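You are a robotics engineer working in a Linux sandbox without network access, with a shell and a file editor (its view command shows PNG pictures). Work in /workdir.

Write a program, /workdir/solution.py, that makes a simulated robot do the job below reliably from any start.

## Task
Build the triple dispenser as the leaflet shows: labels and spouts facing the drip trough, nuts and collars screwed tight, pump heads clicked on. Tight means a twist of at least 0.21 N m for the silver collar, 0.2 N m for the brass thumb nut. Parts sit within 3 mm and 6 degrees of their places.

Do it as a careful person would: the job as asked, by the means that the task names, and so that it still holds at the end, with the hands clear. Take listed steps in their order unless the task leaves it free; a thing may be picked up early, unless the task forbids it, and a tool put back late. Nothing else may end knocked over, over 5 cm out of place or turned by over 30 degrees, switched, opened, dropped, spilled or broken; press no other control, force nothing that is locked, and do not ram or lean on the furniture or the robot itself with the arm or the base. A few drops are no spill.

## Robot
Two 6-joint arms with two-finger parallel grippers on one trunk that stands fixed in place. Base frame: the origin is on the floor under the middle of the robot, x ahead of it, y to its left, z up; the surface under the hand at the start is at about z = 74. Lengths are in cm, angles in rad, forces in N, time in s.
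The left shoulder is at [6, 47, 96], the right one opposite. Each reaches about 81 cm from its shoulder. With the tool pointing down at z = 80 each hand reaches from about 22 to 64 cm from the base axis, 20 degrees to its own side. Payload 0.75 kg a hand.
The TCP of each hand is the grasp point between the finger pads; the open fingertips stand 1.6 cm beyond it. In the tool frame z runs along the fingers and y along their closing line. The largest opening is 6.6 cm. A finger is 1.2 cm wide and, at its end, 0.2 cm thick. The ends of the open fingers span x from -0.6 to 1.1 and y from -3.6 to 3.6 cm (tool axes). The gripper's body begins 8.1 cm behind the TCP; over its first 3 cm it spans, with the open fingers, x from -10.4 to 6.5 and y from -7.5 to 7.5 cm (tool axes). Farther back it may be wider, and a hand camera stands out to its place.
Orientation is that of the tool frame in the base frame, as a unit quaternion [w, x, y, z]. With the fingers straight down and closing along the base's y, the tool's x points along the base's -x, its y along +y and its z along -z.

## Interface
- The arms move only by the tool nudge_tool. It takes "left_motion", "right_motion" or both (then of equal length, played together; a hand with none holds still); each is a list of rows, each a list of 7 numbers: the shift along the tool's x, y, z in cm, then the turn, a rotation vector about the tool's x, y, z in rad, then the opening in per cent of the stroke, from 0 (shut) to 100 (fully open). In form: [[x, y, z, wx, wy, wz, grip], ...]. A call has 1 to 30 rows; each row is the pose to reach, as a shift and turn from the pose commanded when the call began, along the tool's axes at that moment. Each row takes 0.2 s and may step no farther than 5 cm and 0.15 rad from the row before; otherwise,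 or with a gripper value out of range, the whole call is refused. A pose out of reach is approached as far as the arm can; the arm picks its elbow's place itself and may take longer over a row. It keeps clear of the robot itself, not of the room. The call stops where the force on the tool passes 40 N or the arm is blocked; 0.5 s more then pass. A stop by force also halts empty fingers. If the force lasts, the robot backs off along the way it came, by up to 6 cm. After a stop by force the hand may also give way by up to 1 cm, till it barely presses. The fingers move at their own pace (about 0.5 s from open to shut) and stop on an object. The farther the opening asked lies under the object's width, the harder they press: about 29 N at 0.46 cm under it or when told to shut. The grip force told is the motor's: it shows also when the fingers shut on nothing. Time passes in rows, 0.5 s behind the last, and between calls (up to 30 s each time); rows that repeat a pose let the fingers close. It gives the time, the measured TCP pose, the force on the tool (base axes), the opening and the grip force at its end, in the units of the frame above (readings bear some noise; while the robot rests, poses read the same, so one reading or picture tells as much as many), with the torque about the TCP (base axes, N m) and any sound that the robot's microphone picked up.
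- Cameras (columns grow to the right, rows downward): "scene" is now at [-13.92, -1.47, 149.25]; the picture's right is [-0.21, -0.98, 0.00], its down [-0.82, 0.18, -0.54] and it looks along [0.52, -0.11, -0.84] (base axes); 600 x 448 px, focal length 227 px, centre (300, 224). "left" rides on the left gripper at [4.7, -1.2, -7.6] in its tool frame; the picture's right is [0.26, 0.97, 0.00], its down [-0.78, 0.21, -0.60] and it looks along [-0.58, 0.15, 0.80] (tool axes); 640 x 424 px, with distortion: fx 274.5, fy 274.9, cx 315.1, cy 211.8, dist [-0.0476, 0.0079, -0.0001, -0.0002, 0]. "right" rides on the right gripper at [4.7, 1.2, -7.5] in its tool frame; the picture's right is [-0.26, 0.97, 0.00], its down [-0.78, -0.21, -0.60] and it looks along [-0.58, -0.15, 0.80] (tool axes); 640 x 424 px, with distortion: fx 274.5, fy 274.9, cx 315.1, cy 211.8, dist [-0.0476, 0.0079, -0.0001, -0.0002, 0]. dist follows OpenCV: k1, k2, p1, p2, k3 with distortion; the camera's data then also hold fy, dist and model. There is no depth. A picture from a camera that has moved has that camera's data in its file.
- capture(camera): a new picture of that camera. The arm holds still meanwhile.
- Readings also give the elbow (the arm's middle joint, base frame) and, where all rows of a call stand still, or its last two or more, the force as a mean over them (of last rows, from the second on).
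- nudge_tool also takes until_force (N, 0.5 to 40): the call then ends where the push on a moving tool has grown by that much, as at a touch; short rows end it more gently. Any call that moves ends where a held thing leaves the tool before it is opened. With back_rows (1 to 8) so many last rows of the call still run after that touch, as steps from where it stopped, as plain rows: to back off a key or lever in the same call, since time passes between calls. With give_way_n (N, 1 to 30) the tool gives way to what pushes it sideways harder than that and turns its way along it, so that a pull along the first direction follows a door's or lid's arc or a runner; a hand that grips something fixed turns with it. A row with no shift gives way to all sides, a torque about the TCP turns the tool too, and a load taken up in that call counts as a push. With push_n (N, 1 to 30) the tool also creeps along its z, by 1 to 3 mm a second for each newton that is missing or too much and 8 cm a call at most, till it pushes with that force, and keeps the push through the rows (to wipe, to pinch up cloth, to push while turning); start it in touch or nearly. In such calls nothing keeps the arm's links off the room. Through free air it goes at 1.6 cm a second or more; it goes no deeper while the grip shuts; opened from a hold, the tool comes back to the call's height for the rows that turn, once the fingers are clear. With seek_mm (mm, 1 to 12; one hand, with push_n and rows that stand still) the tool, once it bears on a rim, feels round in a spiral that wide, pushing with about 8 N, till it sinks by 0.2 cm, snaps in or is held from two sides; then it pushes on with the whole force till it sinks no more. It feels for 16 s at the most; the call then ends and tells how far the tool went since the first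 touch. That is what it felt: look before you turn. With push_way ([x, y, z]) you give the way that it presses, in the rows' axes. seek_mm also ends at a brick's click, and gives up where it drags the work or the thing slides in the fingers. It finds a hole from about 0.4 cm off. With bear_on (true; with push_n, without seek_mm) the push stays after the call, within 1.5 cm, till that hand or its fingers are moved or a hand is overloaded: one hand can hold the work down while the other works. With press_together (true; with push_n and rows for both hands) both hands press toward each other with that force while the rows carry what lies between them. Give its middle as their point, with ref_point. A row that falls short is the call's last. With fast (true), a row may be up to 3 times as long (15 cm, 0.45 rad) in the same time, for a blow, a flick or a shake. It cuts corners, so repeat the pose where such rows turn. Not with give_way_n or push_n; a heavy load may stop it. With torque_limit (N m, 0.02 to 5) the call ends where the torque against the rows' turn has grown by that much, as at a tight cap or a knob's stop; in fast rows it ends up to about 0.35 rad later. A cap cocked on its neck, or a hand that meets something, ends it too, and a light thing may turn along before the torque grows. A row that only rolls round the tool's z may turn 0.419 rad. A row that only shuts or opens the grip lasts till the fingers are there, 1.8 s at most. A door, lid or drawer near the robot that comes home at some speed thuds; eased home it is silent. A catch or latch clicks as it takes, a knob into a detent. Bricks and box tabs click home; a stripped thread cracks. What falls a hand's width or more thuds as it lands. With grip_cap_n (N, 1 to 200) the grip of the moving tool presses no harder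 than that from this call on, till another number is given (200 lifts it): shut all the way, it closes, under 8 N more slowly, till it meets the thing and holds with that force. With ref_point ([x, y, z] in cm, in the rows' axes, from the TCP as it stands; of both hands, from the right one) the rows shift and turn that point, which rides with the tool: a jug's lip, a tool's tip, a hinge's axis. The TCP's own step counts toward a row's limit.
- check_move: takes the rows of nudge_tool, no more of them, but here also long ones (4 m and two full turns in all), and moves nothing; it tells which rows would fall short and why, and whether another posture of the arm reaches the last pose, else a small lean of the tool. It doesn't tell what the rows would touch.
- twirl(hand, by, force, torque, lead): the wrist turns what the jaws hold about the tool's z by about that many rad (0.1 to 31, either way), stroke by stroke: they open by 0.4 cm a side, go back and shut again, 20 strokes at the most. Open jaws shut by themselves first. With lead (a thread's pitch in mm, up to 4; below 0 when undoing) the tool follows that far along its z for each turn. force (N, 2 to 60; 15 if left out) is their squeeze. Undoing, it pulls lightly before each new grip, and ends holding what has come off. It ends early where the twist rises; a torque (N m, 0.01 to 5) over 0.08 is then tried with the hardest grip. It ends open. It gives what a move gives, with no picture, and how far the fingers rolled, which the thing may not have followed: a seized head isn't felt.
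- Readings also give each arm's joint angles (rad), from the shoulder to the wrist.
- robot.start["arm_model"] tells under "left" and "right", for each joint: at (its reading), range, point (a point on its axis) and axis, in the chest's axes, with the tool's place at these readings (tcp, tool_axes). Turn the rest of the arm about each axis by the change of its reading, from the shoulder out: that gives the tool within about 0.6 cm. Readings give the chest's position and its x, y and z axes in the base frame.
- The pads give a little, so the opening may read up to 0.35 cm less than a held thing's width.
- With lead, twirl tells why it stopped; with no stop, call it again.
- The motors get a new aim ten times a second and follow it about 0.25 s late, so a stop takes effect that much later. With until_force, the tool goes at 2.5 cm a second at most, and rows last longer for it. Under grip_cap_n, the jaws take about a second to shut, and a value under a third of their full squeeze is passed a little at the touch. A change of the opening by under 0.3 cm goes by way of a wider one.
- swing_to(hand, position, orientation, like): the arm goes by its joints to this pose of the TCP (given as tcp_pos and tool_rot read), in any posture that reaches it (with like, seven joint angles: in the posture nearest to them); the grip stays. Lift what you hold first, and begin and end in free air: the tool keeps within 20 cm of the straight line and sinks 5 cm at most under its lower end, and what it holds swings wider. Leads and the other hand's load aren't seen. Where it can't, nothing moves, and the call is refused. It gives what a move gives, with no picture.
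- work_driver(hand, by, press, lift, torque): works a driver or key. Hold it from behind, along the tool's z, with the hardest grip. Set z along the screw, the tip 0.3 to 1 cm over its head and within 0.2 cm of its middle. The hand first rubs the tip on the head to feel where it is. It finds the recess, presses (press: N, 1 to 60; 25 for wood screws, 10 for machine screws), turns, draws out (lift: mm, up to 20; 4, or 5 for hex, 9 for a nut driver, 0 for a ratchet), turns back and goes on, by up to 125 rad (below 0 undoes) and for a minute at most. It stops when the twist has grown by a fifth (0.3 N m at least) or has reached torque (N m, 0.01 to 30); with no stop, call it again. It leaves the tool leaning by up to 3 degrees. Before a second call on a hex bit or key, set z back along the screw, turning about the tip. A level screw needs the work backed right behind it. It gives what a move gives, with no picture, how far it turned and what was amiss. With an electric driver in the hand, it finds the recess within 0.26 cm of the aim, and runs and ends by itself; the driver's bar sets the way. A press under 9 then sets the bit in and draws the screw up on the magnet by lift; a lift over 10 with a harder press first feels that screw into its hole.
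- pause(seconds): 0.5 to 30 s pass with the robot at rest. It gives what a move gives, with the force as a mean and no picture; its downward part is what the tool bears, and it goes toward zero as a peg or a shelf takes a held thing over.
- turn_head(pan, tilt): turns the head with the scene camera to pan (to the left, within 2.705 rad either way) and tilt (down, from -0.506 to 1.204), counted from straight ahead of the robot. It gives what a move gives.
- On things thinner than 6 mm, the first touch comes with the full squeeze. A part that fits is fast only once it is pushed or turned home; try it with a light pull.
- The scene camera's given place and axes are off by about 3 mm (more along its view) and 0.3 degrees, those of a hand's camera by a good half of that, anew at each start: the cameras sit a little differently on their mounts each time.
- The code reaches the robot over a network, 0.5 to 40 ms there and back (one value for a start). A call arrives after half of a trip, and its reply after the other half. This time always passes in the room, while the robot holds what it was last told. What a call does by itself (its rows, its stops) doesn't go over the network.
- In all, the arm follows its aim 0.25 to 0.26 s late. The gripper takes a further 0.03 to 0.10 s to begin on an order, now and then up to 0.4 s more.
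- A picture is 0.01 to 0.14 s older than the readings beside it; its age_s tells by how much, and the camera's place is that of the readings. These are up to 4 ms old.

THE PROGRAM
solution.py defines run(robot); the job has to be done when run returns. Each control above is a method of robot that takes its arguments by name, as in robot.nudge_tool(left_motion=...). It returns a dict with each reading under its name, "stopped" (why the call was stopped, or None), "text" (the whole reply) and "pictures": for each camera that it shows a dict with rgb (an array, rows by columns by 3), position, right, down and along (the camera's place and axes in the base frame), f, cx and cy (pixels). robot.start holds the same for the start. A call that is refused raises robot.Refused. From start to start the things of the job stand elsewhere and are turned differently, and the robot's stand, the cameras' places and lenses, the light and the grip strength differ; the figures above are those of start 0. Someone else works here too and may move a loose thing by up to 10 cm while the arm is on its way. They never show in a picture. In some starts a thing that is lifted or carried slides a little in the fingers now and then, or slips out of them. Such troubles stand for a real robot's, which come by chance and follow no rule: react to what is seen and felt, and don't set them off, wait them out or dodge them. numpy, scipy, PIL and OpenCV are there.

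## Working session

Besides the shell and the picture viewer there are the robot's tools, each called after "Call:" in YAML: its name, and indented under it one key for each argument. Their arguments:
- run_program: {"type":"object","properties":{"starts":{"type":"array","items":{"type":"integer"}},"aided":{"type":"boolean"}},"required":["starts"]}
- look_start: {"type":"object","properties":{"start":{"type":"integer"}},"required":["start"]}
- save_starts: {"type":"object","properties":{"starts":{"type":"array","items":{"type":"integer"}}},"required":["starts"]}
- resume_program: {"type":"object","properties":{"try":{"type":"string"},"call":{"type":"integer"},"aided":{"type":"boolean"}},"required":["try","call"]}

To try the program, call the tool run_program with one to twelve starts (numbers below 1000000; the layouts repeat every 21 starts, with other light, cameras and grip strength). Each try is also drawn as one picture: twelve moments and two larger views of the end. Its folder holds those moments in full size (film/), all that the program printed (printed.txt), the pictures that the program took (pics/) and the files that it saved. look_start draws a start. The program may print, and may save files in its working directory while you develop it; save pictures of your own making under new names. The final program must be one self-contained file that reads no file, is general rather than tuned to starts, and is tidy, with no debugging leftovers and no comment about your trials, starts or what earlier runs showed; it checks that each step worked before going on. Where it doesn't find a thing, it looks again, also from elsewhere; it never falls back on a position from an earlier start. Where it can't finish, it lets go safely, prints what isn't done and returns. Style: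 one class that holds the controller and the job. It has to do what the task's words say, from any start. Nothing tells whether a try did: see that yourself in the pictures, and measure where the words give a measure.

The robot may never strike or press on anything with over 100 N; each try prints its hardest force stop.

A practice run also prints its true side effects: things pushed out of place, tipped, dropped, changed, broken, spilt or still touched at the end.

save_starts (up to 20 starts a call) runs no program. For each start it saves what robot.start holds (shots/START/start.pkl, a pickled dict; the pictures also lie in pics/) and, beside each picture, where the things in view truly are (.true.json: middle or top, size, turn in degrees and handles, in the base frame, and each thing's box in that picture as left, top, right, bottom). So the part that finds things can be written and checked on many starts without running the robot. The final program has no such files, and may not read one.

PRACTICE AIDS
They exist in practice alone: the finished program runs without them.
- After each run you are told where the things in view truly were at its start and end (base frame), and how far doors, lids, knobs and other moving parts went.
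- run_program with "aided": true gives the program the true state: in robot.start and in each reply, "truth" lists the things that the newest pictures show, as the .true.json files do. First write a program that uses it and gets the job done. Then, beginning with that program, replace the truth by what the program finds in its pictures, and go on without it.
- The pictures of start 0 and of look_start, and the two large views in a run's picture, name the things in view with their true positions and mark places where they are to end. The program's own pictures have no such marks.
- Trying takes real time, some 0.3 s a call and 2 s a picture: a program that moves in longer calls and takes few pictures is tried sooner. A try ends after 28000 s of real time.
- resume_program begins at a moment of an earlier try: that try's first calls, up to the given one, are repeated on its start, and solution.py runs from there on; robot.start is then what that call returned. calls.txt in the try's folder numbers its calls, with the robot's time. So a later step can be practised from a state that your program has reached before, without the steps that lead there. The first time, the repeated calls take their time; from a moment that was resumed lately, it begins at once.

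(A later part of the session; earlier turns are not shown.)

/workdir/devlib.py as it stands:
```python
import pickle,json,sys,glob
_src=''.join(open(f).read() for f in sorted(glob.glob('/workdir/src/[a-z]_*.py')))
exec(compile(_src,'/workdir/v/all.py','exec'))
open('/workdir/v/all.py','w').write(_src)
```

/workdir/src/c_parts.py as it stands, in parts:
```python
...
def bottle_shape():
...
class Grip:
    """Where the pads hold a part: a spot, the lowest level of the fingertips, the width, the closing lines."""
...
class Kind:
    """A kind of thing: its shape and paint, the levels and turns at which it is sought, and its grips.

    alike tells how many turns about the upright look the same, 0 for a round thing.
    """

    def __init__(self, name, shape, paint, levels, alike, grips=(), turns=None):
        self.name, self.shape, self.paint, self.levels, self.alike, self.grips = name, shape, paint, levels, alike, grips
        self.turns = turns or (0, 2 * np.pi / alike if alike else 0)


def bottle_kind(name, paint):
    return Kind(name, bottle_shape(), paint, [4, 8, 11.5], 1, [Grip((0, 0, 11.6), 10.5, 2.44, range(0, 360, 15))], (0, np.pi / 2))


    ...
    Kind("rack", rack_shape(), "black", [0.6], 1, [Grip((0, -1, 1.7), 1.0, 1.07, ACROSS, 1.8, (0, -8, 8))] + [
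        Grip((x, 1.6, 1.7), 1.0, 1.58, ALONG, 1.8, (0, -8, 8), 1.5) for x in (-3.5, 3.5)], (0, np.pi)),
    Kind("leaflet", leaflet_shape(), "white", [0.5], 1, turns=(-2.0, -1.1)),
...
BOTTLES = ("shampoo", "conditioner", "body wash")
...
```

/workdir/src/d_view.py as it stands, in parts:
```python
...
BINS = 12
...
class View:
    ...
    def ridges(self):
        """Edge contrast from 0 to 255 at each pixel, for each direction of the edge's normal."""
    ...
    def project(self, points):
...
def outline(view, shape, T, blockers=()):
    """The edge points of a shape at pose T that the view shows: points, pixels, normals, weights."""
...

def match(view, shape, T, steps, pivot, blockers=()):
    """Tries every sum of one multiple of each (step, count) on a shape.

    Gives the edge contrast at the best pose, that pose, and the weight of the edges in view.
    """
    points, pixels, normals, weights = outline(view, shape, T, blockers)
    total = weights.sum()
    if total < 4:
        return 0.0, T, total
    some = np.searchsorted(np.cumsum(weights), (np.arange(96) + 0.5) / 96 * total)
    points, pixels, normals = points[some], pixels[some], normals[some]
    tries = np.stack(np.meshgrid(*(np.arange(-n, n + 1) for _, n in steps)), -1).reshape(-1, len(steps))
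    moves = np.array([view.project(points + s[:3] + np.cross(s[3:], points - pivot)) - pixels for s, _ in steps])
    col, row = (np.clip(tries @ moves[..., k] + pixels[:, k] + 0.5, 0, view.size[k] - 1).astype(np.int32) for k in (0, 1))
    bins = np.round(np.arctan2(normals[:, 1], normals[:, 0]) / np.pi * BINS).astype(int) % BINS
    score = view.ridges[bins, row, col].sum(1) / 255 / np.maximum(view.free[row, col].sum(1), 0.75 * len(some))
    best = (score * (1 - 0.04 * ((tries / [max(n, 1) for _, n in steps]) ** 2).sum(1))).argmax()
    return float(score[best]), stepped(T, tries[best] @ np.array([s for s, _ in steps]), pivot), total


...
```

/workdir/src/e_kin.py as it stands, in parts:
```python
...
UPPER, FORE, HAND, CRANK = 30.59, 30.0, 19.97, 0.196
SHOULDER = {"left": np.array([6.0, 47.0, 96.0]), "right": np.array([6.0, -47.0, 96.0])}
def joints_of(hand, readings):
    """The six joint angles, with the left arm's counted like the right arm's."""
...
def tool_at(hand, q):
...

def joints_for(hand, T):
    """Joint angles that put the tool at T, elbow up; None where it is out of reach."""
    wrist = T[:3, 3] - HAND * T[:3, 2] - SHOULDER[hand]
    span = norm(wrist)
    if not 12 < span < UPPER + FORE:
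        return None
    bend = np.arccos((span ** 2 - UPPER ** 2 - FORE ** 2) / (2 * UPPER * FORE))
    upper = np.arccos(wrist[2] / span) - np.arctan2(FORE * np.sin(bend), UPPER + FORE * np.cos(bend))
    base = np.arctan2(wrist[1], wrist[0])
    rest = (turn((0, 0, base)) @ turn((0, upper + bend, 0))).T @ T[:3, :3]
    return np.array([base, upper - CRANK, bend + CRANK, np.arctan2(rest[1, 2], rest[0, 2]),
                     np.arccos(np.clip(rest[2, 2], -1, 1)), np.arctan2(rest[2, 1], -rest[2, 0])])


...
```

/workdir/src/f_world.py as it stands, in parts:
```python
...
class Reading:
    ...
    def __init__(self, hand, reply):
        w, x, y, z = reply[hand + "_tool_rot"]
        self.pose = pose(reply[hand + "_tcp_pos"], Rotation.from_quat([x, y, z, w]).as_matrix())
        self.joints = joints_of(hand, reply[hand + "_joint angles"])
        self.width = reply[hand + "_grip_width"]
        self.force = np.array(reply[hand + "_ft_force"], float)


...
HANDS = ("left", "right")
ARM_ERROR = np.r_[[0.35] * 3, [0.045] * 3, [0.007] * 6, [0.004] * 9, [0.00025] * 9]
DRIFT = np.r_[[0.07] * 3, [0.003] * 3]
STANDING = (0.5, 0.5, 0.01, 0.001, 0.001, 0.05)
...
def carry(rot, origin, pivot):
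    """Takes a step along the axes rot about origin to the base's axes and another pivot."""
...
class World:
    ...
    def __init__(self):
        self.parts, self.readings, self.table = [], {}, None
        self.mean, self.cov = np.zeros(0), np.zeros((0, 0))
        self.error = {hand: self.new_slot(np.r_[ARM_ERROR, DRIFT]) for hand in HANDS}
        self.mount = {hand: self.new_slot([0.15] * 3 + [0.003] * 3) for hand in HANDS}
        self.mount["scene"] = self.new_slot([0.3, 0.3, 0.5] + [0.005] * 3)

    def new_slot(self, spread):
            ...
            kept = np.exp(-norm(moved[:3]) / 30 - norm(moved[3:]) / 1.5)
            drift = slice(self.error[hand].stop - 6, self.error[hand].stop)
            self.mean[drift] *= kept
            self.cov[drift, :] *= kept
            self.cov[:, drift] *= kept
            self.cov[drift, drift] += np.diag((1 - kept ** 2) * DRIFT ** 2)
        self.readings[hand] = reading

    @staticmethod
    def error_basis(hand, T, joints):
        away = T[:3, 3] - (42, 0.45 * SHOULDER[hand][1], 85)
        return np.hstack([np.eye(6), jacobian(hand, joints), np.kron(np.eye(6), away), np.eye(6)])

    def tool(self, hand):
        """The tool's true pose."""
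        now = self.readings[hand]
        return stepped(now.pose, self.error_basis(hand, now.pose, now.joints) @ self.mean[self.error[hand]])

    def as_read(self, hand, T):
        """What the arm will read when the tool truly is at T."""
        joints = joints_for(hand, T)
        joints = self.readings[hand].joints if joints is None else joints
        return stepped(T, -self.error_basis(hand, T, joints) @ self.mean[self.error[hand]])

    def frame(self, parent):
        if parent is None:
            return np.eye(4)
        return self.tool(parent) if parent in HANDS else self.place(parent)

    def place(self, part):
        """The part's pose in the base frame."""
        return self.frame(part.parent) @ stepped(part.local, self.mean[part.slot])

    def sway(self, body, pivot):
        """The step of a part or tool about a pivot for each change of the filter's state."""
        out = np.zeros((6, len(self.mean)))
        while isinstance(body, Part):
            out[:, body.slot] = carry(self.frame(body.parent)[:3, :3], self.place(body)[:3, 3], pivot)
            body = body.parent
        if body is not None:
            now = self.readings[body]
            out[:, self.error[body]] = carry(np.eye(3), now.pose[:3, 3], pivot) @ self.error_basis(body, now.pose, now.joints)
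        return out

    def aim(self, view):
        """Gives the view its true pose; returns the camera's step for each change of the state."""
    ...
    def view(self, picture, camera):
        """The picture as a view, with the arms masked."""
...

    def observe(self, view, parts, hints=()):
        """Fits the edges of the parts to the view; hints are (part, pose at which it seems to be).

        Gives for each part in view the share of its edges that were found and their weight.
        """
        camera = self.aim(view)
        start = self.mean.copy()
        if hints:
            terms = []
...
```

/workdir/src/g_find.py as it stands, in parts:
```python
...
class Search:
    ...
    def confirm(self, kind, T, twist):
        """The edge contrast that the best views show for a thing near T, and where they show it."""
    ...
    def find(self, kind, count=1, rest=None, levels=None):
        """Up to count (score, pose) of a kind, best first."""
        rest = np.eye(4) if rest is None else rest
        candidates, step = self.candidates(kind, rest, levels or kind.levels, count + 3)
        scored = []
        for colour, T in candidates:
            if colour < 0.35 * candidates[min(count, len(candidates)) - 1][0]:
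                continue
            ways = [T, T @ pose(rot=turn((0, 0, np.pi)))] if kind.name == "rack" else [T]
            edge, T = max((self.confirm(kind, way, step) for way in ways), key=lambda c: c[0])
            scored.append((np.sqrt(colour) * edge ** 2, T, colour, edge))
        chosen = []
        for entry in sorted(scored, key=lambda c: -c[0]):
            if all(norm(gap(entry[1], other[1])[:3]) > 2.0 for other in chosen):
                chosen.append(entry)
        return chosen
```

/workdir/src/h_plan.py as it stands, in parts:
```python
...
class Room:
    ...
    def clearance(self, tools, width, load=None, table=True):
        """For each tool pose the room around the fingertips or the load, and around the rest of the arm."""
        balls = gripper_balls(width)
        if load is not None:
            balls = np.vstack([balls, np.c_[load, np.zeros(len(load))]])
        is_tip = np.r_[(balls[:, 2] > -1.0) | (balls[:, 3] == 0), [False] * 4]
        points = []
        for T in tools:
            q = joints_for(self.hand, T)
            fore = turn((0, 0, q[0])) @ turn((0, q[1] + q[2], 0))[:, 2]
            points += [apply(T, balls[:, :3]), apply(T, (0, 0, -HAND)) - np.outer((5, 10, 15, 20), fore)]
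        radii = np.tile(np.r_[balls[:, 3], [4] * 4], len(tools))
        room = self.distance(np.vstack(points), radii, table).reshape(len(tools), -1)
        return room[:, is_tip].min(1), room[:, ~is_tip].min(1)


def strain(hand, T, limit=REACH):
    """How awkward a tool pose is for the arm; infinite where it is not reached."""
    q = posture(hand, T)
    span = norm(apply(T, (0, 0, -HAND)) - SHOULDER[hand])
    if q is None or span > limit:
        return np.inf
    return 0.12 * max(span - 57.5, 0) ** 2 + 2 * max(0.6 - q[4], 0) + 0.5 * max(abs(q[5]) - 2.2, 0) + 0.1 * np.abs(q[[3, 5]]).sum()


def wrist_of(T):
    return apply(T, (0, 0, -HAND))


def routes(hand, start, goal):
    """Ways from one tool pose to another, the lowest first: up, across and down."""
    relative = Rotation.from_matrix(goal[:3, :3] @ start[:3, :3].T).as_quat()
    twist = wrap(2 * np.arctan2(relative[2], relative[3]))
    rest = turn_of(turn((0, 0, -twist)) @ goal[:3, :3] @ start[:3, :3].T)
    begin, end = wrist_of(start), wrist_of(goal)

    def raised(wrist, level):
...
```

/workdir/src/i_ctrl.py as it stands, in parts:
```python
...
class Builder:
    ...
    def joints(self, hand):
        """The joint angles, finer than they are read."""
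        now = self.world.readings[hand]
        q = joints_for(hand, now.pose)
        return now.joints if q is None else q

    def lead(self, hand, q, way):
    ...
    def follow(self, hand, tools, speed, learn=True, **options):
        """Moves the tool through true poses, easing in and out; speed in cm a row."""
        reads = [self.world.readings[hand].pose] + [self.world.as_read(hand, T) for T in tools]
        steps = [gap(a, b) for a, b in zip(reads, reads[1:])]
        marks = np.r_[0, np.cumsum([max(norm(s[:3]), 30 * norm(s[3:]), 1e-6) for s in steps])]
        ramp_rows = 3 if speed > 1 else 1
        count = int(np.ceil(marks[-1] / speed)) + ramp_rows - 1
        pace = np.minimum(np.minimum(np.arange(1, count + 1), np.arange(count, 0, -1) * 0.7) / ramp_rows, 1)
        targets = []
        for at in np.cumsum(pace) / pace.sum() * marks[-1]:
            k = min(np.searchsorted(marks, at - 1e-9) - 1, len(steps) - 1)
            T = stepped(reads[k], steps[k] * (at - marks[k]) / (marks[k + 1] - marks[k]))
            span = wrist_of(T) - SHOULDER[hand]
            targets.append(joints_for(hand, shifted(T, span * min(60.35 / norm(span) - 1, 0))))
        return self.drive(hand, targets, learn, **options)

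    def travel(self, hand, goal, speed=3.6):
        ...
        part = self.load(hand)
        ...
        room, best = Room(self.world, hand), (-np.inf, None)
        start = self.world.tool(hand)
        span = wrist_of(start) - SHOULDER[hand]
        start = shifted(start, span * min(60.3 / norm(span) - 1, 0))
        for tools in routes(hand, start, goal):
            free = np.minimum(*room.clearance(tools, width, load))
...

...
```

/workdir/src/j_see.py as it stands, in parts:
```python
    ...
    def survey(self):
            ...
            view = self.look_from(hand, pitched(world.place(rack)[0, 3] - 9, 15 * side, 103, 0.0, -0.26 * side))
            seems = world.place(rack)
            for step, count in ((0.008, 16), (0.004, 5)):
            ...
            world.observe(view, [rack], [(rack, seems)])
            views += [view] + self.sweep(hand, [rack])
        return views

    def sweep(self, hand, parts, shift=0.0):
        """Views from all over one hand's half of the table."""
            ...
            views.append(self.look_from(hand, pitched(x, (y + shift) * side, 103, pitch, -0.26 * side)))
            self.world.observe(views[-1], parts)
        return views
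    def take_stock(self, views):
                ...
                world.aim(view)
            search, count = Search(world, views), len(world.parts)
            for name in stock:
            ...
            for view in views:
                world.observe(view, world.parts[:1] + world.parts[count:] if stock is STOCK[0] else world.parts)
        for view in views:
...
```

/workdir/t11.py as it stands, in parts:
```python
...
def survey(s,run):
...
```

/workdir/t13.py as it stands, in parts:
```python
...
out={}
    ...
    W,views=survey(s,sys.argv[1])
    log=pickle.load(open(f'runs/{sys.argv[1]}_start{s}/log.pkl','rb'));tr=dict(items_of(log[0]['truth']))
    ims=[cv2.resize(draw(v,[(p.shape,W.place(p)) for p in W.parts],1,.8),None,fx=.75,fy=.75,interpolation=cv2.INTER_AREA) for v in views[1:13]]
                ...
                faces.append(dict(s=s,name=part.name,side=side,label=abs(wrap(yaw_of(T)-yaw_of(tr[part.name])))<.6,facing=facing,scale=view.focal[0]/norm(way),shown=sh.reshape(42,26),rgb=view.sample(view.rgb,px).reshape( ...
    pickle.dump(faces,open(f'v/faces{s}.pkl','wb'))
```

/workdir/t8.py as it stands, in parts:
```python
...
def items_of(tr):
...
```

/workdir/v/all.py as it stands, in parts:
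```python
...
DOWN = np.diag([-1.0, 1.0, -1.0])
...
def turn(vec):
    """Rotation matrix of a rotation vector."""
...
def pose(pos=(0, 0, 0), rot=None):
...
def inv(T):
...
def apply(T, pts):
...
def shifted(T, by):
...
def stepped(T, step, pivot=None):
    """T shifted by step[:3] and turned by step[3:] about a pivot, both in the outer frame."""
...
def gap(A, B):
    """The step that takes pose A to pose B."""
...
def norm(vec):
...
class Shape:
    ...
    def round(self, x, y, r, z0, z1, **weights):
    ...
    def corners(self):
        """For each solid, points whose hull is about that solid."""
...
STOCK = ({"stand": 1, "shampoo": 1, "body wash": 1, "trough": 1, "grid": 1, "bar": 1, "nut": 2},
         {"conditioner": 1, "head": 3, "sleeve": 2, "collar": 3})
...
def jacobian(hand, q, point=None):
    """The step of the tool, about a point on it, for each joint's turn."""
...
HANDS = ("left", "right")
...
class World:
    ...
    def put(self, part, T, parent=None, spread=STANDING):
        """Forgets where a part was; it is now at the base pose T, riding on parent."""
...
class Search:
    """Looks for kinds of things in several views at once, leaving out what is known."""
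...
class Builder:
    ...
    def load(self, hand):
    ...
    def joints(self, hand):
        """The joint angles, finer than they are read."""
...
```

View /workdir/v/s6.png

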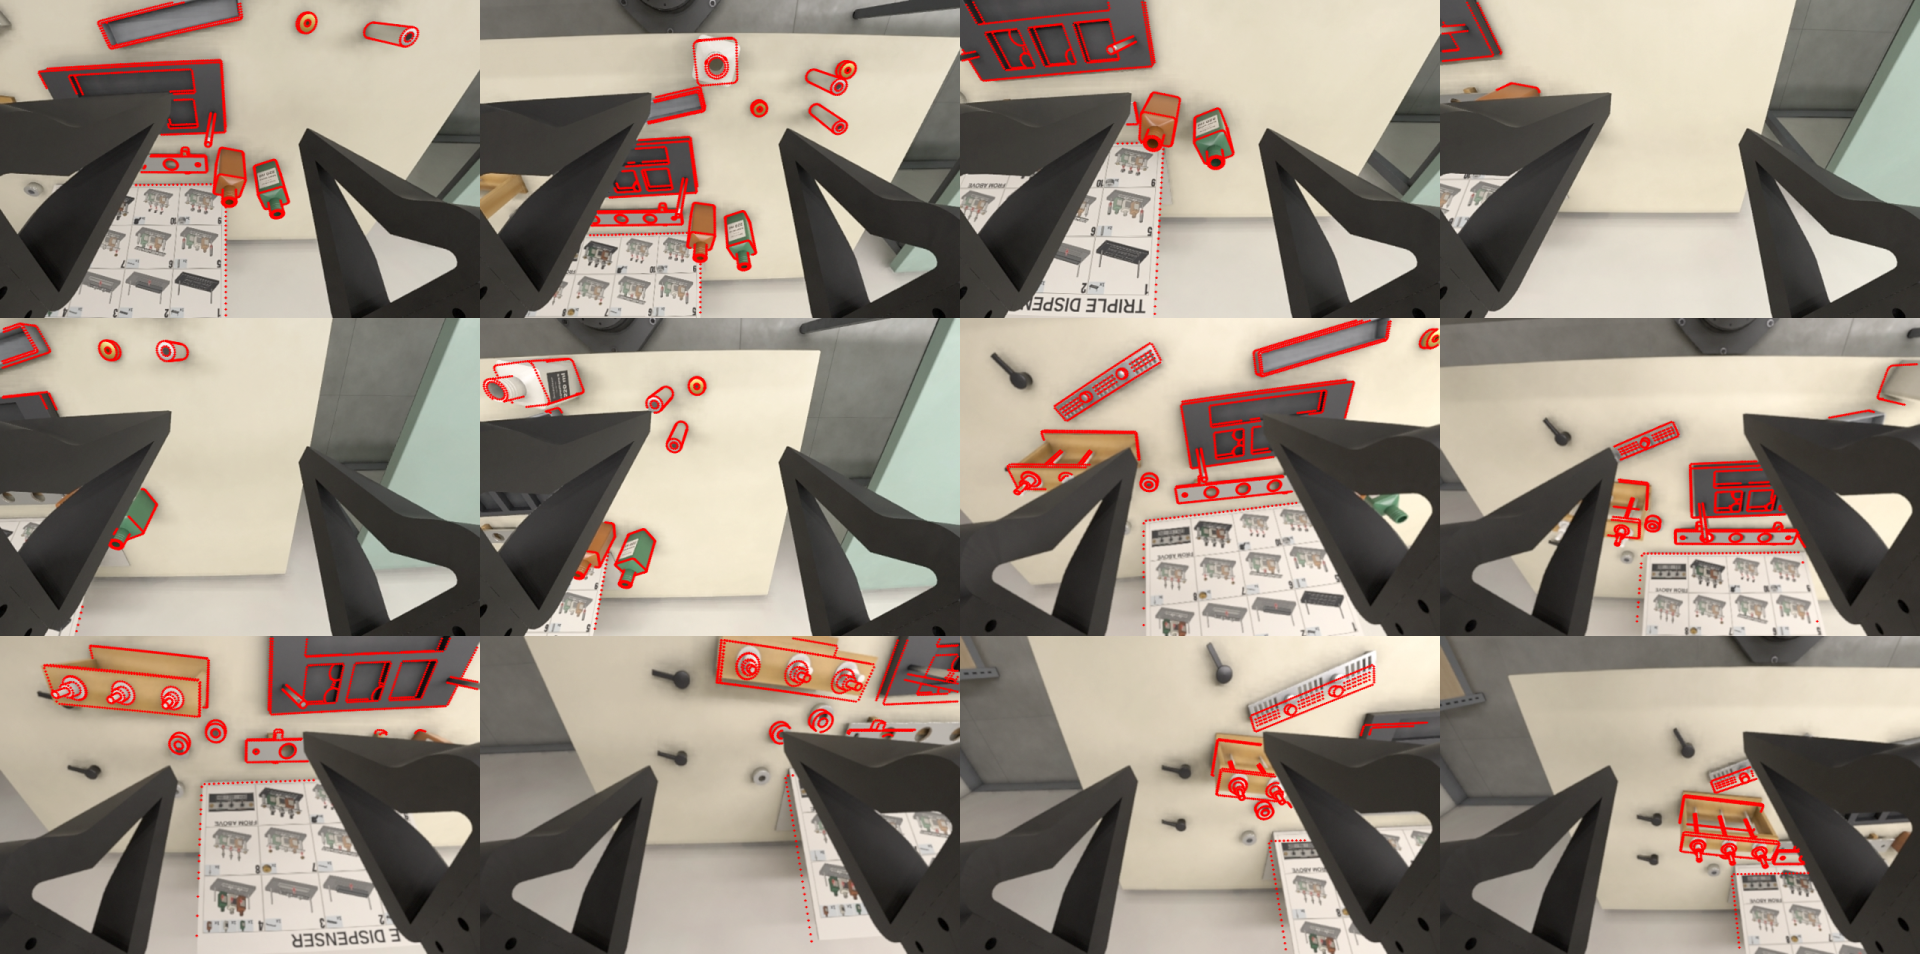

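```bash
cd /workdir && python3 - <<'EOF'
s=open('src/d_view.py').read()
i=s.index('def match(view')
s=s[:i]+'''def match(view, edges, steps, pivot):
    """Tries every sum of one multiple of each (step, count) on an outline.

    Gives the edge contrast at the best of them, and that step about the pivot.
    """
    points, pixels, normals, weights = edges
    if weights.sum() < 4:
        return 0.0, np.zeros(6)
    some = np.searchsorted(np.cumsum(weights), (np.arange(96) + 0.5) / 96 * weights.sum())
    points, pixels, normals = points[some], pixels[some], normals[some]
    tries = np.stack(np.meshgrid(*(np.arange(-n, n + 1) for _, n in steps)), -1).reshape(-1, len(steps))
    moves = np.array([view.project(points + s[:3] + np.cross(s[3:], points - pivot)) - pixels for s, _ in steps], np.float32)
    col, row = (np.clip(tries.astype(np.float32) @ moves[..., k] + (pixels[:, k] + 0.5).astype(np.float32),
                        0, view.size[k] - 1).astype(np.int32) for k in (0, 1))
    bins = np.round(np.arctan2(normals[:, 1], normals[:, 0]) / np.pi * BINS).astype(np.int32) % BINS
    spots = row * view.size[0] + col
    contrast = view.ridges.ravel()[spots + bins * view.free.size].sum(1) / 255
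    score = contrast / np.maximum(view.free.ravel()[spots].sum(1), 0.75 * len(some))
    best = (score * (1 - 0.04 * ((tries / [max(n, 1) for _, n in steps]) ** 2).sum(1))).argmax()
    return float(score[best]), tries[best] @ np.array([s for s, _ in steps])


def slide(view, kind, T, span, twist, blockers=()):
    """Score, pose and edge weight of a thing that may have moved by span and turned by twist on its level."""
    cell = max(1.3 * norm(T[:3, 3] - view.T[:3, 3]) / view.focal[0], span / 18)
    size = np.abs(kind.shape.corners[..., :2]).max() if kind.alike or T[2, 2] < 0.9 else 0
    turns = min(int(np.ceil(twist * size / cell)), 5)
    axes = np.eye(6)
    steps = [(axes[0] * cell, int(np.ceil(span / cell))), (axes[1] * cell, int(np.ceil(span / cell))),
             (axes[5] * twist / max(turns, 1), turns)]
    edges = outline(view, kind.shape, T, blockers)
    score, step = match(view, edges, steps, T[:3, 3])
    return score, stepped(T, step), edges[3].sum()
'''
open('src/d_view.py','w').write(s)

s=open('src/f_world.py').read()
s=s.replace('''    def observe(self, view''','''    def register(self, view, parts, span=0.05):
        """Hints for parts that all seem shifted because the camera is turned by up to span."""
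        self.aim(view)
        eye, step = view.T[:3, 3], np.zeros(6)
        for cell, count in ((0.007, int(span / 0.007)), (0.0035, 3)):
            edges = {part: outline(view, part.shape, stepped(self.place(part), step, eye)) for part in parts}
            parts = [part for part in parts if edges[part][3].sum() > 5]
            if not parts:
                return []
            turns = [(np.r_[0, 0, 0, axis * cell * gain], count // fewer)
                     for axis, gain, fewer in zip(view.T[:3, :3].T, (1, 1, 2), (1, 1, 3))]
            score, more = match(view, [np.concatenate(e) for e in zip(*(edges[part] for part in parts))], turns, eye)
            step = step + more
        return [(part, stepped(self.place(part), step, eye)) for part in parts] if score > 0.3 else []

    def observe(self, view''')
open('src/f_world.py','w').write(s)

s=open('src/j_see.py').read()
i=s.index('            seems = world.place(rack)');j=s.index('            views += [view]')
s=s[:i]+'''            world.observe(view, [rack], world.register(view, [rack], 0.13))
'''+s[j:]
s=s.replace("self.world.observe(views[-1], parts)","self.world.observe(views[-1], parts, self.world.register(views[-1], parts))")
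s=s.replace("self.sweep(hand, [rack])","self.sweep(hand, world.parts)")
s=s.replace("world.observe(view, world.parts[:1] + world.parts[count:] if stock is STOCK[0] else world.parts)","world.observe(view, world.parts, world.register(view, world.parts) if stock is STOCK[0] else ())")
s=s.replace("search, count = Search(world, views), len(world.parts)","search = Search(world, views)")
open('src/j_see.py','w').write(s)
EOF
cat > t14.py <<'EOF'
from t11 import *
for s in map(int,sys.argv[2:]):
    W,views=survey(s,sys.argv[1])
    import copy
    for v in views[1:]:
        m,c,l=W.mean.copy(),W.cov.copy(),[p.local for p in W.parts]
        W.aim(v);a=gap(v.reading.pose,W.tool(v.camera))
        W.cov*=1e-3;sl=W.error[v.camera];W.cov[sl.stop-6:sl.stop,sl.stop-6:sl.stop]+=np.diag([.5]*3+[.03]*3)**2
        f=W.observe(v,W.parts,W.register(v,W.parts));b=gap(v.reading.pose,W.tool(v.camera))
        print(v.camera[0],v.reading.joints.round(1),(a*[10,10,10,57,57,57]).round(1),(b*[10,10,10,57,57,57]).round(1),round(np.mean([x[0] for x in f.values()]),2))
        W.mean,W.cov=m,c
        for p,x in zip(W.parts,l):p.local=x
EOF
(python3 t14.py 010 6 > v/o1.txt 2>&1 &  python3 t14.py 010 12 > v/o2.txt 2>&1; wait); grep -v labels v/o1.txt v/o2.txt -h | sed 's/0\././g;s/  */ /g'
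```

```text
6 [] rack:.39[.21/1] .07 leafl:.26[-] .10 stand:.21[-] .12 shamp:.37[.70/2] body :.41[.81/-2] troug:.42[.35/1] .18 grid:.26[.17/-0] .16 bar:.39[.51/0] .26 nut:.54[-] .51[-] condi:.16[.48/30] .03 head:.50[.55/-1] .45[-] .42[.59/-3] .10 sleev:.35[.61] .35[.67] .02 colla:.30[.38] .28[.61] .27[-] .08 
 final .39/0 - - .42 .36 .32 .43/1 .47/-2 .45/0 .30/-0 .43/-0 - - - .43/27 .30/-1 - .35/-0 .55 .59 .40 .43 - t 36.2
l [-.8 .3 1.2 . 1.6 -.5] [-3.2 3.4 -.1 1.2 .5 2. ] [-3. 3.2 -.1 1.1 .4 2. ] .61
l [-.9 . 1.6 -.1 1.5 -.6] [-2.5 3. .5 1.3 .4 1.9] [-2.1 3.4 1. 1.3 .4 1.8] .63
l [-.5 .6 .8 -. 1.7 -.2] [-4.4 3.7 -.5 1. .8 2.1] [-4.8 3.9 -.5 1. .8 2.2] .52
l [-.1 .4 1.2 -. 1.6 .2] [-5.7 3.6 .3 .8 1.3 2. ] [-4.3 2. 4.4 1.3 1.4 1.8] .85
l [-.1 -. 1.7 . 1.5 .2] [-5.2 3.2 1.3 .9 1.3 1.9] [-6.1 2.5 1.6 1. 1.2 2.1] .62
l [-.2 -.4 2.1 -. 1.5 .1] [-4.5 3. 2. 1.1 1.2 1.9] [-5.5 2. 2.1 1.2 1. 2. ] .63
r [ .8 .3 1.2 -. 1.6 .5] [-6.6 .5 3.4 3.9 3.6 -3.7] [-7. 1. 2.8 3.7 3.6 -3.8] .52
r [ .9 .1 1.6 -. 1.6 .6] [-8.5 1.1 2.7 3.3 3.9 -4.2] [-9.1 -.2 2.4 3.2 4. -4.2] .52
r [ .6 .6 .9 -.1 1.7 .2] [-5.3 -.6 2. 4.6 2.7 -3.4] [-5.5 -.7 .9 4.7 2.6 -3.2] .47
r [ .1 .3 1.2 -.1 1.5 -.2] [-4.4 .2 .4 5.6 .7 -4.2] [-4.3 .4 -1.9 5.8 .4 -3.9] .48
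r [ .1 -.1 1.7 -.1 1.5 -.2] [-5.1 3. -.3 5.3 .7 -4.7] [-4.5 3.7 -2. 5.4 .3 -4.4] .47
r [ .3 -.4 2.1 -.1 1.5 -. ] [-6.5 5.4 -.3 5. 1.3 -4.6] [-5.7 7. -3.2 5.1 1. -4.3] .46
12 [] rack:.41[.27/2] .11 leafl:.28[-] .07 stand:.22[-] .12 shamp:.32[.39/0] body :.36[.52/-3] troug:.41[.15/-1] .18 grid:.28[.28/0] .15 bar:.34[.45/-0] .21 nut:.46[-] .41[-] condi:.23[.56/-1] .03 head:.49[.23/0] .47[-] .45[.10/-0] .10 sleev:.32[.42] .22[.38] .08 colla:.36[.16] .35[-] .32[.15] .12 
 final .31/0 - - .28 .16 .23 .79/0 .55/-0 .06/-1 .08/-0 .38/-0 - - - .62/0 .05/-0 - .10/-0 .44 .37 .17 - .23 t 27.3
l [-.9 .2 1.4 -. 1.5 -.6] [ 1.4 -3.9 .6 -.8 -.8 4.6] [ .6 -2.8 .4 -1. -.6 4.6] .51
l [-.9 . 1.6 -. 1.6 -.6] [ .5 -4.7 .4 -.5 -.9 4.8] [ .2 -4.9 .6 -.3 -.8 4.8] .53
l [-.5 .6 .8 . 1.8 -.2] [ 3.5 .7 1.6 -1. -.7 4.4] [ 3.3 .7 1.5 -1. -1. 4.3] .46
l [-.1 .4 1.2 . 1.6 .3] [ 4.6 5.2 3.7 -.7 -.5 4.6] [ 6.9 4.6 2.6 -.7 -.6 4.6] .53
l [-.1 -. 1.7 . 1.6 .3] [ 4.1 3.6 2.8 -.2 -.8 4.8] [ 4.2 3.9 2.8 -.2 -1.2 4.8] .53
l [-.2 -.4 2.1 . 1.6 .2] [ 2.9 .8 2.4 -. -1.1 4.9] [ 2.4 1.4 1.7 -.2 -1.3 4.8] .48
r [ .9 .2 1.4 -. 1.5 .6] [ 1.9 -3.7 3.9 1.3 3.6 -1.7] [ 1.8 -3.9 4. 1.2 3.6 -1.8] .56
r [ 1. .1 1.6 -. 1.6 .6] [ 1.3 -2.3 4.2 1. 3.6 -2. ] [ 1.5 -4. 5.3 1. 3.8 -1.9] .52
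r [ .6 .6 .8 -.1 1.7 .2] [ 1.9 -6.1 2.4 2.3 3. -1.2] [ 2.4 -6.3 2.5 2.4 3.2 -1.3] .51
r [ .1 .3 1.2 -. 1.5 -.2] [-.2 -3.7 .5 3.6 1.9 -1.8] [-. -3.7 -.6 3.6 1.8 -1.7] .58
r [ .1 -.1 1.7 -.1 1.5 -.2] [-.6 .1 1. 3.3 2. -2.2] [ 2.8 .2 .1 3.5 2.3 -2.1] .55
r [ .2 -.4 2.1 -.1 1.6 -.1] [-.9 3. 1.8 2.9 2.4 -2.4] [-. 4.6 1.4 2.8 2.4 -2.3] .5
```

```bash
cd /workdir && cat > t15.py <<'EOF'
from t11 import *
import io,contextlib
for s in map(int,sys.argv[2:]):
    with contextlib.redirect_stdout(io.StringIO()): W,views=survey(s,sys.argv[1])
    tr=items_of(pickle.load(open(f'runs/{sys.argv[1]}_start{s}/log.pkl','rb'))[0]['truth'])
    use=[]
    for p in W.parts:
        c=[T for n,T in tr if n==p.name and norm(gap(T,W.place(p))[:2])<1.5]
        if c and p.name!='pump':
            T=c[0];T[2,3]=W.place(p)[2,3];W.put(p,T,None,(.03,.03,.01,.001,.001,.005));use.append(p)
    D=[]
    for v in views[1:]:
        m,c,l=W.mean.copy(),W.cov.copy(),[p.local for p in W.parts]
        W.aim(v);sl=W.error[v.camera];d=slice(sl.stop-6,sl.stop)
        W.cov[:sl.start+0,:]*=1
        for h in HANDS:
            for x in (W.error[h],W.mount[h]): W.cov[x,:]=0;W.cov[:,x]=0
        W.cov[d,d]=np.diag([.8]*3+[.03]*3)**2
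        f=W.observe(v,use,W.register(v,use));f=W.observe(v,use)
        D.append((s,v.camera,v.reading.pose,v.reading.joints,gap(v.reading.pose,W.tool(v.camera)),W.cov[d,d].copy()*2))
        W.mean,W.cov=m,c
        for p,x in zip(W.parts,l):p.local=x
    pickle.dump(D,open(f'v/err{s}.pkl','wb'))
EOF
(python3 t15.py 010 3 10 14 15 > v/o1.txt 2>&1 &  python3 t15.py 010 0 1 6 12 > v/o2.txt 2>&1; wait); cat v/o1.txt v/o2.txt
cat > t16.py <<'EOF'
from devlib import *
np.set_printoptions(linewidth=200,suppress=True)
for s in (3,10,14,15,0,1,6,12):
    D=pickle.load(open(f'v/err{s}.pkl','rb'))
    for h in HANDS:
        E=[d for d in D if d[1]==h];A=np.vstack([jacobian(h,d[3]) for d in E]);y=np.concatenate([d[4] for d in E]);C=block_diag(*[d[5]+np.diag([.05]*3+[.002]*3)**2 for d in E])
        L=np.linalg.inv(np.linalg.cholesky(C));x=np.linalg.lstsq(L@A,L@y,rcond=None)[0];r=(y-A@x)
        print(s,h[0],np.degrees(x).round(1),'chi',round(np.mean((L@r)**2),1),(np.sqrt((r.reshape(-1,6)**2).mean(0))*[10,10,10,57,57,57]).round(1))
EOF
python3 t16.py
```

```text
3 l [ 0.  -0.3 -0.6 -0.8  1.  -1.1] chi 0.6 [1.5 1.7 0.7 0.2 0.2 0.3]
3 r [ 0.5  1.  -1.4 -1.7  2.  -4.1] chi 1.3 [2.3 1.4 1.4 0.2 0.3 0.1]
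10 l [ 0.3 -0.6  0.1 -1.3 -0.5 -2.3] chi 6.0 [3.  2.7 1.4 0.4 0.5 0.2]
10 r [ 0.6 -0.2  0.2 -0.6 -0.8  3. ] chi 1.4 [0.9 1.6 1.8 0.3 0.2 0.1]
14 l [-0.4 -2.   2.5 -0.9 -4.3  1.5] chi 15.6 [3.5 3.6 4.3 0.3 0.3 0.1]
14 r [ 0.1  0.2 -0.1 -0.3 -0.1 -2.3] chi 1.3 [1.2 1.2 3.  0.4 0.1 0.1]
15 l [ 0.3 -0.  -0.  -0.7  0.1  2.5] chi 0.7 [0.6 0.5 1.  0.1 0.1 0.1]
15 r [ 0.4  0.4 -0.7 -0.6  0.1 -0. ] chi 1.2 [1.9 1.3 2.5 0.1 0.4 0.2]
0 l [ 1.  -0.1 -0.1 -1.9  0.2  1.7] chi 1.8 [1.4 1.1 1.5 0.3 0.1 0.1]
0 r [ 0.2  0.2 -0.1 -1.   0.1 -2.1] chi 1.2 [1.3 0.9 1.1 0.1 0.2 0.1]
1 l [ 2.  -0.5  0.3 -4.6 -0.1  3.5] chi 2.2 [1.5 1.5 1.  0.2 0.1 0.1]
1 r [ 1.2  0.4 -0.4 -2.5 -0.4 -1.2] chi 1.5 [2.3 1.5 4.2 0.5 0.5 0.3]
6 l [-0.1  0.7 -0.8  0.6  1.3 -1.7] chi 0.7 [0.9 1.9 1.6 0.3 0.1 0.1]
6 r [-2.1 -0.2 -0.2  5.2  0.4  2. ] chi 1.3 [1.  1.  1.5 0.1 0.1 0.1]
12 l [ 0.1 -0.5  0.7 -0.6 -1.4 -4.5] chi 2.5 [1.3 1.8 1.1 0.2 0.3 0.1]
12 r [-1.6  0.4 -0.9  3.2  1.8 -0.1] chi 2.6 [3.5 1.8 2.  0.3 0.6 0.1]
```

```bash
cd /workdir && python3 - <<'EOF'
s=open('src/f_world.py').read()
s=s.replace('''        self.joints = joints_of(hand, reply[hand + "_joint angles"])
''','''        coarse, fine = joints_of(hand, reply[hand + "_joint angles"]), joints_for(hand, self.pose)
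        self.joints = fine if fine is not None and np.abs(fine - coarse).max() < 0.1 else coarse
''')
s=s.replace('''ARM_ERROR = np.r_[[0.35] * 3, [0.045] * 3, [0.007] * 6, [0.004] * 9, [0.00025] * 9]
''','''JOINT_ERROR = np.array([0.03, 0.025, 0.03, 0.05, 0.04, 0.045])
OTHER_ERROR = np.r_[[0.2] * 3, [0.005] * 3, [0.005] * 9, [0.00012] * 9]
''')
s=s.replace('''        self.error = {hand: self.new_slot(np.r_[ARM_ERROR, DRIFT]) for hand in HANDS}
''','''        self.error = {hand: self.new_slot(np.r_[JOINT_ERROR, OTHER_ERROR, DRIFT]) for hand in HANDS}
        for hand, slot in self.error.items():
            shift = jacobian(hand, joints_for(hand, pose((42, 0.45 * SHOULDER[hand][1], 90), DOWN)))[:3]
            joints = slice(slot.start, slot.start + 6)
            self.cov[joints, joints] = np.linalg.inv(np.diag(JOINT_ERROR ** -2) + shift.T @ shift / 0.5 ** 2)
''')
i=s.index('    @staticmethod\n    def error_basis');j=s.index('    def frame(self')
s=s[:i]+'''    @staticmethod
    def error_basis(hand, T):
        """The tool's step for each error of the arm other than its joints' offsets."""
        away = T[:3, 3] - (42, 0.45 * SHOULDER[hand][1], 85)
        return np.hstack([np.eye(6), np.kron(np.eye(6), away), np.eye(6)])

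    def misread(self, hand, T, joints):
        """The step from a pose as read, at these joints, to the true one."""
        error = self.mean[self.error[hand]]
        key = hand, T.tobytes(), error.tobytes()
        if key not in self.steps:
            if len(self.steps) > 200:
                self.steps.clear()
            self.steps[key] = gap(tool_at(hand, joints), tool_at(hand, joints + error[:6])) + self.error_basis(hand, T) @ error[6:]
        return self.steps[key]

    def tool(self, hand):
        """The tool's true pose."""
        now = self.readings[hand]
        return stepped(now.pose, self.misread(hand, now.pose, now.joints))

    def as_read(self, hand, T):
        """What the arm will read when the tool truly is at T."""
        error = self.mean[self.error[hand]]
        joints = joints_for(hand, within_reach(hand, stepped(T, -self.error_basis(hand, T) @ error[6:])))
        return tool_at(hand, joints - error[:6])

'''+s[j:]
s=s.replace('''            out[:, self.error[body]] = carry(np.eye(3), now.pose[:3, 3], pivot) @ self.error_basis(body, now.pose, now.joints)
''','''            slopes = np.hstack([jacobian(body, now.joints), self.error_basis(body, now.pose)])
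            out[:, self.error[body]] = carry(np.eye(3), now.pose[:3, 3], pivot) @ slopes
''')
s=s.replace("self.parts, self.readings, self.table = [], {}, None","self.parts, self.readings, self.table, self.steps = [], {}, None, {}")
open('src/f_world.py','w').write(s)

s=open('src/e_kin.py').read()
s=s.replace('''def joints_for(hand, T):''','''def wrist_of(T):
    return T[:3, 3] - HAND * T[:3, 2]


def within_reach(hand, T):
    """T, drawn toward the shoulder as far as needed."""
    span = wrist_of(T) - SHOULDER[hand]
    return shifted(T, span * min(60.35 / norm(span) - 1, 0))


def joints_for(hand, T):''').replace("wrist = T[:3, 3] - HAND * T[:3, 2] - SHOULDER[hand]","wrist = wrist_of(T) - SHOULDER[hand]")
open('src/e_kin.py','w').write(s)

s=open('src/h_plan.py').read()
s=s.replace('''def wrist_of(T):
    return apply(T, (0, 0, -HAND))


''','').replace("span = norm(apply(T, (0, 0, -HAND)) - SHOULDER[hand])","span = norm(wrist_of(T) - SHOULDER[hand])").replace("apply(T, (0, 0, -HAND)) - np.outer","wrist_of(T) - np.outer")
open('src/h_plan.py','w').write(s)

s=open('src/i_ctrl.py').read()
s=s.replace('''            span = wrist_of(T) - SHOULDER[hand]
            targets.append(joints_for(hand, shifted(T, span * min(60.35 / norm(span) - 1, 0))))
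''','''            targets.append(joints_for(hand, within_reach(hand, T)))
''').replace('''        start = self.world.tool(hand)
        span = wrist_of(start) - SHOULDER[hand]
        start = shifted(start, span * min(60.3 / norm(span) - 1, 0))
        for tools in routes(hand, start, goal):''','''        for tools in routes(hand, within_reach(hand, self.world.tool(hand)), goal):''')
s=s.replace('''        """The joint angles, finer than they are read."""
        now = self.world.readings[hand]
        q = joints_for(hand, now.pose)
        return now.joints if q is None else q
''','''        return self.world.readings[hand].joints
''')
open('src/i_ctrl.py','w').write(s)
EOF
cat > runfaces.sh <<'EOF'
(python3 t13.py 010 3 10 14 15 > v/o1.txt 2>&1 &  python3 t13.py 010 0 1 6 12 > v/o2.txt 2>&1; wait); grep -v labels v/o1.txt v/o2.txt -h | sed 's/0\././g'
EOF
bash runfaces.sh
```

```text
3 ['conditioner'] rack:.43[.19/-1] .05 leafl:.28[-] .11 stand:.24[-] .12 shamp:.39[.14/-0] .03 body :.39[.32/5] troug:.45[.21/-1] .16 grid:.27[.45/-1] .19 bar:.36[.25/-1] .21 nut:.53[-] .46[-] condi:.07[.60/-23] .06 head:.53[.31/1] .52[-] .49[.22/0] .13 sleev:.31[.26] .29[.36] .09 colla:.41[.22] .32[.31] .31[-] .06 
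  final .09/-0 - - .21 .16 .08 .16/1 .32/1 .17/-1 .25/0 .03/-1 - - - .21/1 - .16/-1 .26 .29 .21 .24 - t 3.8
10 [] rack:.41[.47/0] .03 leafl:.34[-] .08 stand:.28[-] .17 shamp:.32[.44/-3] .04 body :.38[.59/-4] troug:.48[.47/-1] .20 grid:.42[.34/-0] .20 bar:.44[.17/-0] .17 nut:.57[-] .56[-] condi:.23[.69/-0] .04 head:.52[-] .49[.26/-3] .42[.18/-0] .15 sleev:.32[.64] .27[.55] .03 colla:.40[.09] .35[.46] .33[-] .06 
  final .45/0 - - .10 .10 .13 .40/-1 .58/-2 .37/-0 .29/0 .39/-1 - - - .69/2 - .29/-0 .12/-1 .62 .52 .17 .35 - t 27.1
14 [] rack:.37[.37/-1] .06 leafl:.28[-] .08 stand:.28[-] .16 shamp:.33[.90/-2] .01 body :.39[.71/-1] troug:.48[.43/-0] .18 grid:.36[.15/-1] .21 bar:.44[.47/-0] .16 nut:.54[-] .51[-] condi:.20[.91/-4] .09 head:.49[.28/1] .48[.14/1] .46[-] .06 sleev:.34[.76] .33[.67] .02 colla:.37[.33] .36[-] .29[.53] .12 
  final .51/-1 - - .55 .57 .61 .67/0 .63/1 .38/-0 .16/-0 .61/-0 - - - .75/-4 .28/-0 .33/-0 - .73 .64 .30 - .49 t 24.9
15 [] rack:.41[.32/-0] .06 leafl:.38[-] .12 stand:.33[-] .21 shamp:.33[.65/-1] body :.35[.58/0] troug:.49[.35/0] .23 grid:.41[.45/-1] .18 bar:.44[.43/-0] .22 nut:.56[-] .52[-] condi:.11[.49/-36] .05 head:.55[.26/1] .47[.15/-2] .46[-] .06 sleev:.27[.43] .26[.44] .11 colla:.39[-] .39[.36] .29[.32] .09 
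  final .33/0 - - .46 .44 .53 .62/1 .47/0 .28/1 .36/-1 .47/-0 - - - .37/-37 .29/1 .30/-0 - .42 .39 - .30 .32 t 23.8
0 [] rack:.44[1.40/2] .05 leafl:.30[-] .12 stand:.24[-] .05 shamp:.34[.44/-3] .04 body :.39[.32/1] troug:.48[.48/-1] .20 grid:.34[.37/0] .17 bar:.37[.11/-0] .20 nut:.58[-] .53[-] condi:.21[.43/-1] .04 head:.53[.11/1] .50[-] .46[.23/-1] .12 sleev:.31[.21] .29[.17] .11 colla:.39[-] .35[.03] .33[.24] .14 
  final .28/-0 - - .26 .16 .18 .23/-0 .19/0 .20/-0 .30/0 .23/-0 - - - .28/-0 .26/0 - .18/0 .21 .14 - .22 .24 t 3.4
1 [] rack:.43[.28/-1] .06 leafl:.32[-] .11 stand:.26[-] .13 shamp:.41[.04/-0] .03 body :.33[.21/5] .03 troug:.38[.16/-0] .17 grid:.31[.29/-1] .13 bar:.43[.15/0] .19 nut:.57[-] .56[-] condi:.24[.19/-5] .05 head:.51[.11/-1] .48[.09/-1] .43[-] .06 sleev:.36[.18] .34[.03] .11 colla:.43[-] .41[.25] .39[.24] .08 
  final .14/0 - - .25 .25 .23 .01/0 .08/1 .13/-0 .23/-1 .12/0 - - - .16/0 .23/0 .16/0 - .06 .03 - .18 .20 t 28.7
6 [] rack:.39[.21/1] .07 leafl:.26[-] .10 stand:.21[-] .11 shamp:.36[.50/-0] body :.40[.54/-4] troug:.44[.28/1] .19 grid:.26[.24/-0] .16 bar:.40[.35/-0] .27 nut:.54[-] .51[-] condi:.12[.53/28] .03 head:.50[.46/-2] .47[-] .43[.44/-2] .12 sleev:.33[.42] .33[.44] .03 colla:.31[.27] .30[.34] .27[-] .07 
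  final .29/0 - - .35 .31 .26 .27/1 .28/-2 .35/0 .28/-0 .31/-1 - - - .30/17 .46/2 - .27/0 .41 .36 .33 .34 - t 27.4
12 [] rack:.41[.27/2] .11 leafl:.28[-] .07 stand:.23[-] .12 shamp:.32[.34/-6] body :.36[.49/-3] troug:.40[.07/-1] .18 grid:.29[.16/-0] .16 bar:.34[.21/-0] .21 nut:.46[-] .41[-] condi:.23[.52/-1] .03 head:.50[.48/-1] .49[.16/-1] .48[-] .09 sleev:.35[.43] .26[.38] .11 colla:.36[.21] .36[-] .32[.25] .11 
  final .26/-0 - - .45 .21 .36 .76/-0 .52/-1 .19/-1 .12/-1 .29/-0 - - - .62/0 .38/-0 .18/-1 - .45 .37 .24 - .24 t 25.5
```

```bash
cd /workdir && python3 - <<'EOF'
s=open('src/g_find.py').read()
s=s.replace('''            ways = [T, T @ pose(rot=turn((0, 0, np.pi)))] if kind.name == "rack" else [T]
            edge, T = max((self.confirm(kind, way, step) for way in ways), key=lambda c: c[0])''','''            ways = [stepped(T, np.r_[0, 0, 0, 0, 0, np.radians(yaw)]) for yaw in kind.doubts]
            edge, T = max((self.confirm(kind, way, step) for way in ways), key=lambda c: c[0])''')
open('src/g_find.py','w').write(s)
s=open('src/c_parts.py').read()
s=s.replace('''    alike tells how many turns about the upright look the same, 0 for a round thing.
    """

    def __init__(self, name, shape, paint, levels, alike, grips=(), turns=None):''','''    alike tells how many turns about the upright look the same, 0 for a round thing; doubts are turns
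    in degrees that colour alone does not tell apart.
    """

    def __init__(self, name, shape, paint, levels, alike, grips=(), turns=None, doubts=(0,)):''')
s=s.replace("self.turns = turns or (0, 2 * np.pi / alike if alike else 0)","self.turns, self.doubts = turns or (0, 2 * np.pi / alike if alike else 0), doubts")
s=s.replace('''    return Kind(name, bottle_shape(), paint, [4, 8, 11.5], 1, [Grip((0, 0, 11.6), 10.5, 2.44, range(0, 360, 15))], (0, np.pi / 2))''','''    neck = Grip((0, 0, 11.6), 10.5, 2.44, range(0, 360, 15))
    return Kind(name, bottle_shape(), paint, [4, 8, 11.5], 1, [neck], (0, np.pi / 2), (0, -30, 30))''')
s=s.replace("for x in (-3.5, 3.5)], (0, np.pi)),","for x in (-3.5, 3.5)], (0, np.pi), (0, 180)),")
open('src/c_parts.py','w').write(s)
EOF
bash runfaces.sh | grep -o "condi[^h]*"
cat > t17.py <<'EOF'
from devlib import *
F=[f for s in (3,10,14,15,0,1,6,12) for f in pickle.load(open(f'v/faces{s}.pkl','rb'))]
rows=[]
for name in BOTTLES:
    for lab in (1,0):
        G=sorted([f for f in F if f['name']==name and f['label']==lab],key=lambda f:f['facing'])
        G=[G[i] for i in np.unique(np.linspace(0,len(G)-1,28).astype(int))]
        ims=[]
        for f in G:
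            im=f['rgb'][...,::-1].copy();im[~f['shown']]=(255,0,255);im=cv2.resize(im,None,fx=2,fy=2,interpolation=cv2.INTER_NEAREST)
            im=np.pad(im,((14,2),(1,1),(0,0)));cv2.putText(im,f"{f['facing']:.2f}"[1:]+f['cam'][0]+str(f['s']),(0,11),0,.35,(255,255,255),1);ims.append(im)
        r=np.hstack(ims);rows.append(np.pad(r,((0,0),(0,28*54-r.shape[1]),(0,0))))
cv2.imwrite('v/a.png',np.vstack(rows))
EOF
python3 t17.py
```

```text
condi:.09[.65/1] .06 
condi:.23[.69/-0] .04 
condi:.20[.91/-4] .09 
condi:.17[.39/-4] .05 
condi:.21[.43/-1] .04 
condi:.24[.19/-5] .05 
condi:.18[.45/-2] .04 
condi:.23[.52/-1] .03 
```

View /workdir/v/a.png

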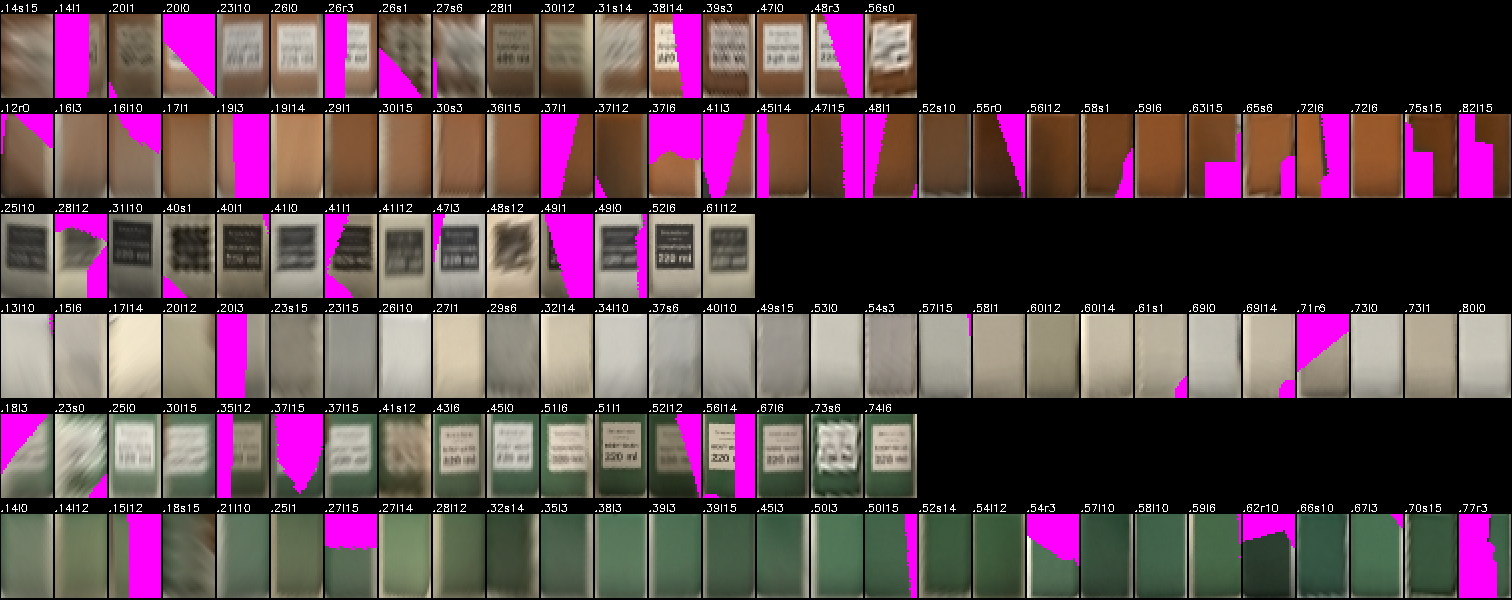

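```bash
cd /workdir && cat > t17.py <<'EOF'
from devlib import *
np.set_printoptions(linewidth=250,suppress=True)
F=[f for s in (3,10,14,15,0,1,6,12) for f in pickle.load(open(f'v/faces{s}.pkl','rb'))]
a,u=np.meshgrid(np.linspace(-2.6,2.6,26),np.linspace(8.6,0.2,42))
for name in BOTTLES:
    for lab in (1,0):
        o=[]
        for f in F:
            if f['name']!=name or f['label']!=lab or f['facing']<.2: continue
            A=(np.abs(a)<1.4)&(u>3.4)&(u<7)&f['shown'];B=(np.abs(a)<1.4)&(u>.8)&(u<1.9)&f['shown']
            if A.sum()<80 or B.sum()<20: continue
            blue=f['tint'][...,2]-f['tint'][...,1];o.append(np.median(blue[A])-np.median(blue[B]))
        print(name,lab,np.sort(o).round(2) if lab else np.percentile(o,[0,5,50,95,100]).round(2))
EOF
python3 t17.py
```

```text
shampoo 1 [0.56 0.64 0.68 0.73 0.73 0.79 0.91 1.   1.05 1.07 1.24 1.36]
shampoo 0 [-0.11 -0.07  0.07  0.2   0.24]
conditioner 1 [-0.76 -0.69 -0.68 -0.67 -0.67 -0.65 -0.65 -0.64 -0.63 -0.61 -0.59 -0.5  -0.41]
conditioner 0 [0.1  0.14 0.19 0.24 0.27]
body wash 1 [0.5  0.67 0.76 0.8  0.82 0.88 0.91 0.93 0.97 1.04 1.06 1.07 1.09 1.09 1.12]
body wash 0 [0.02 0.07 0.14 0.21 0.31]
```

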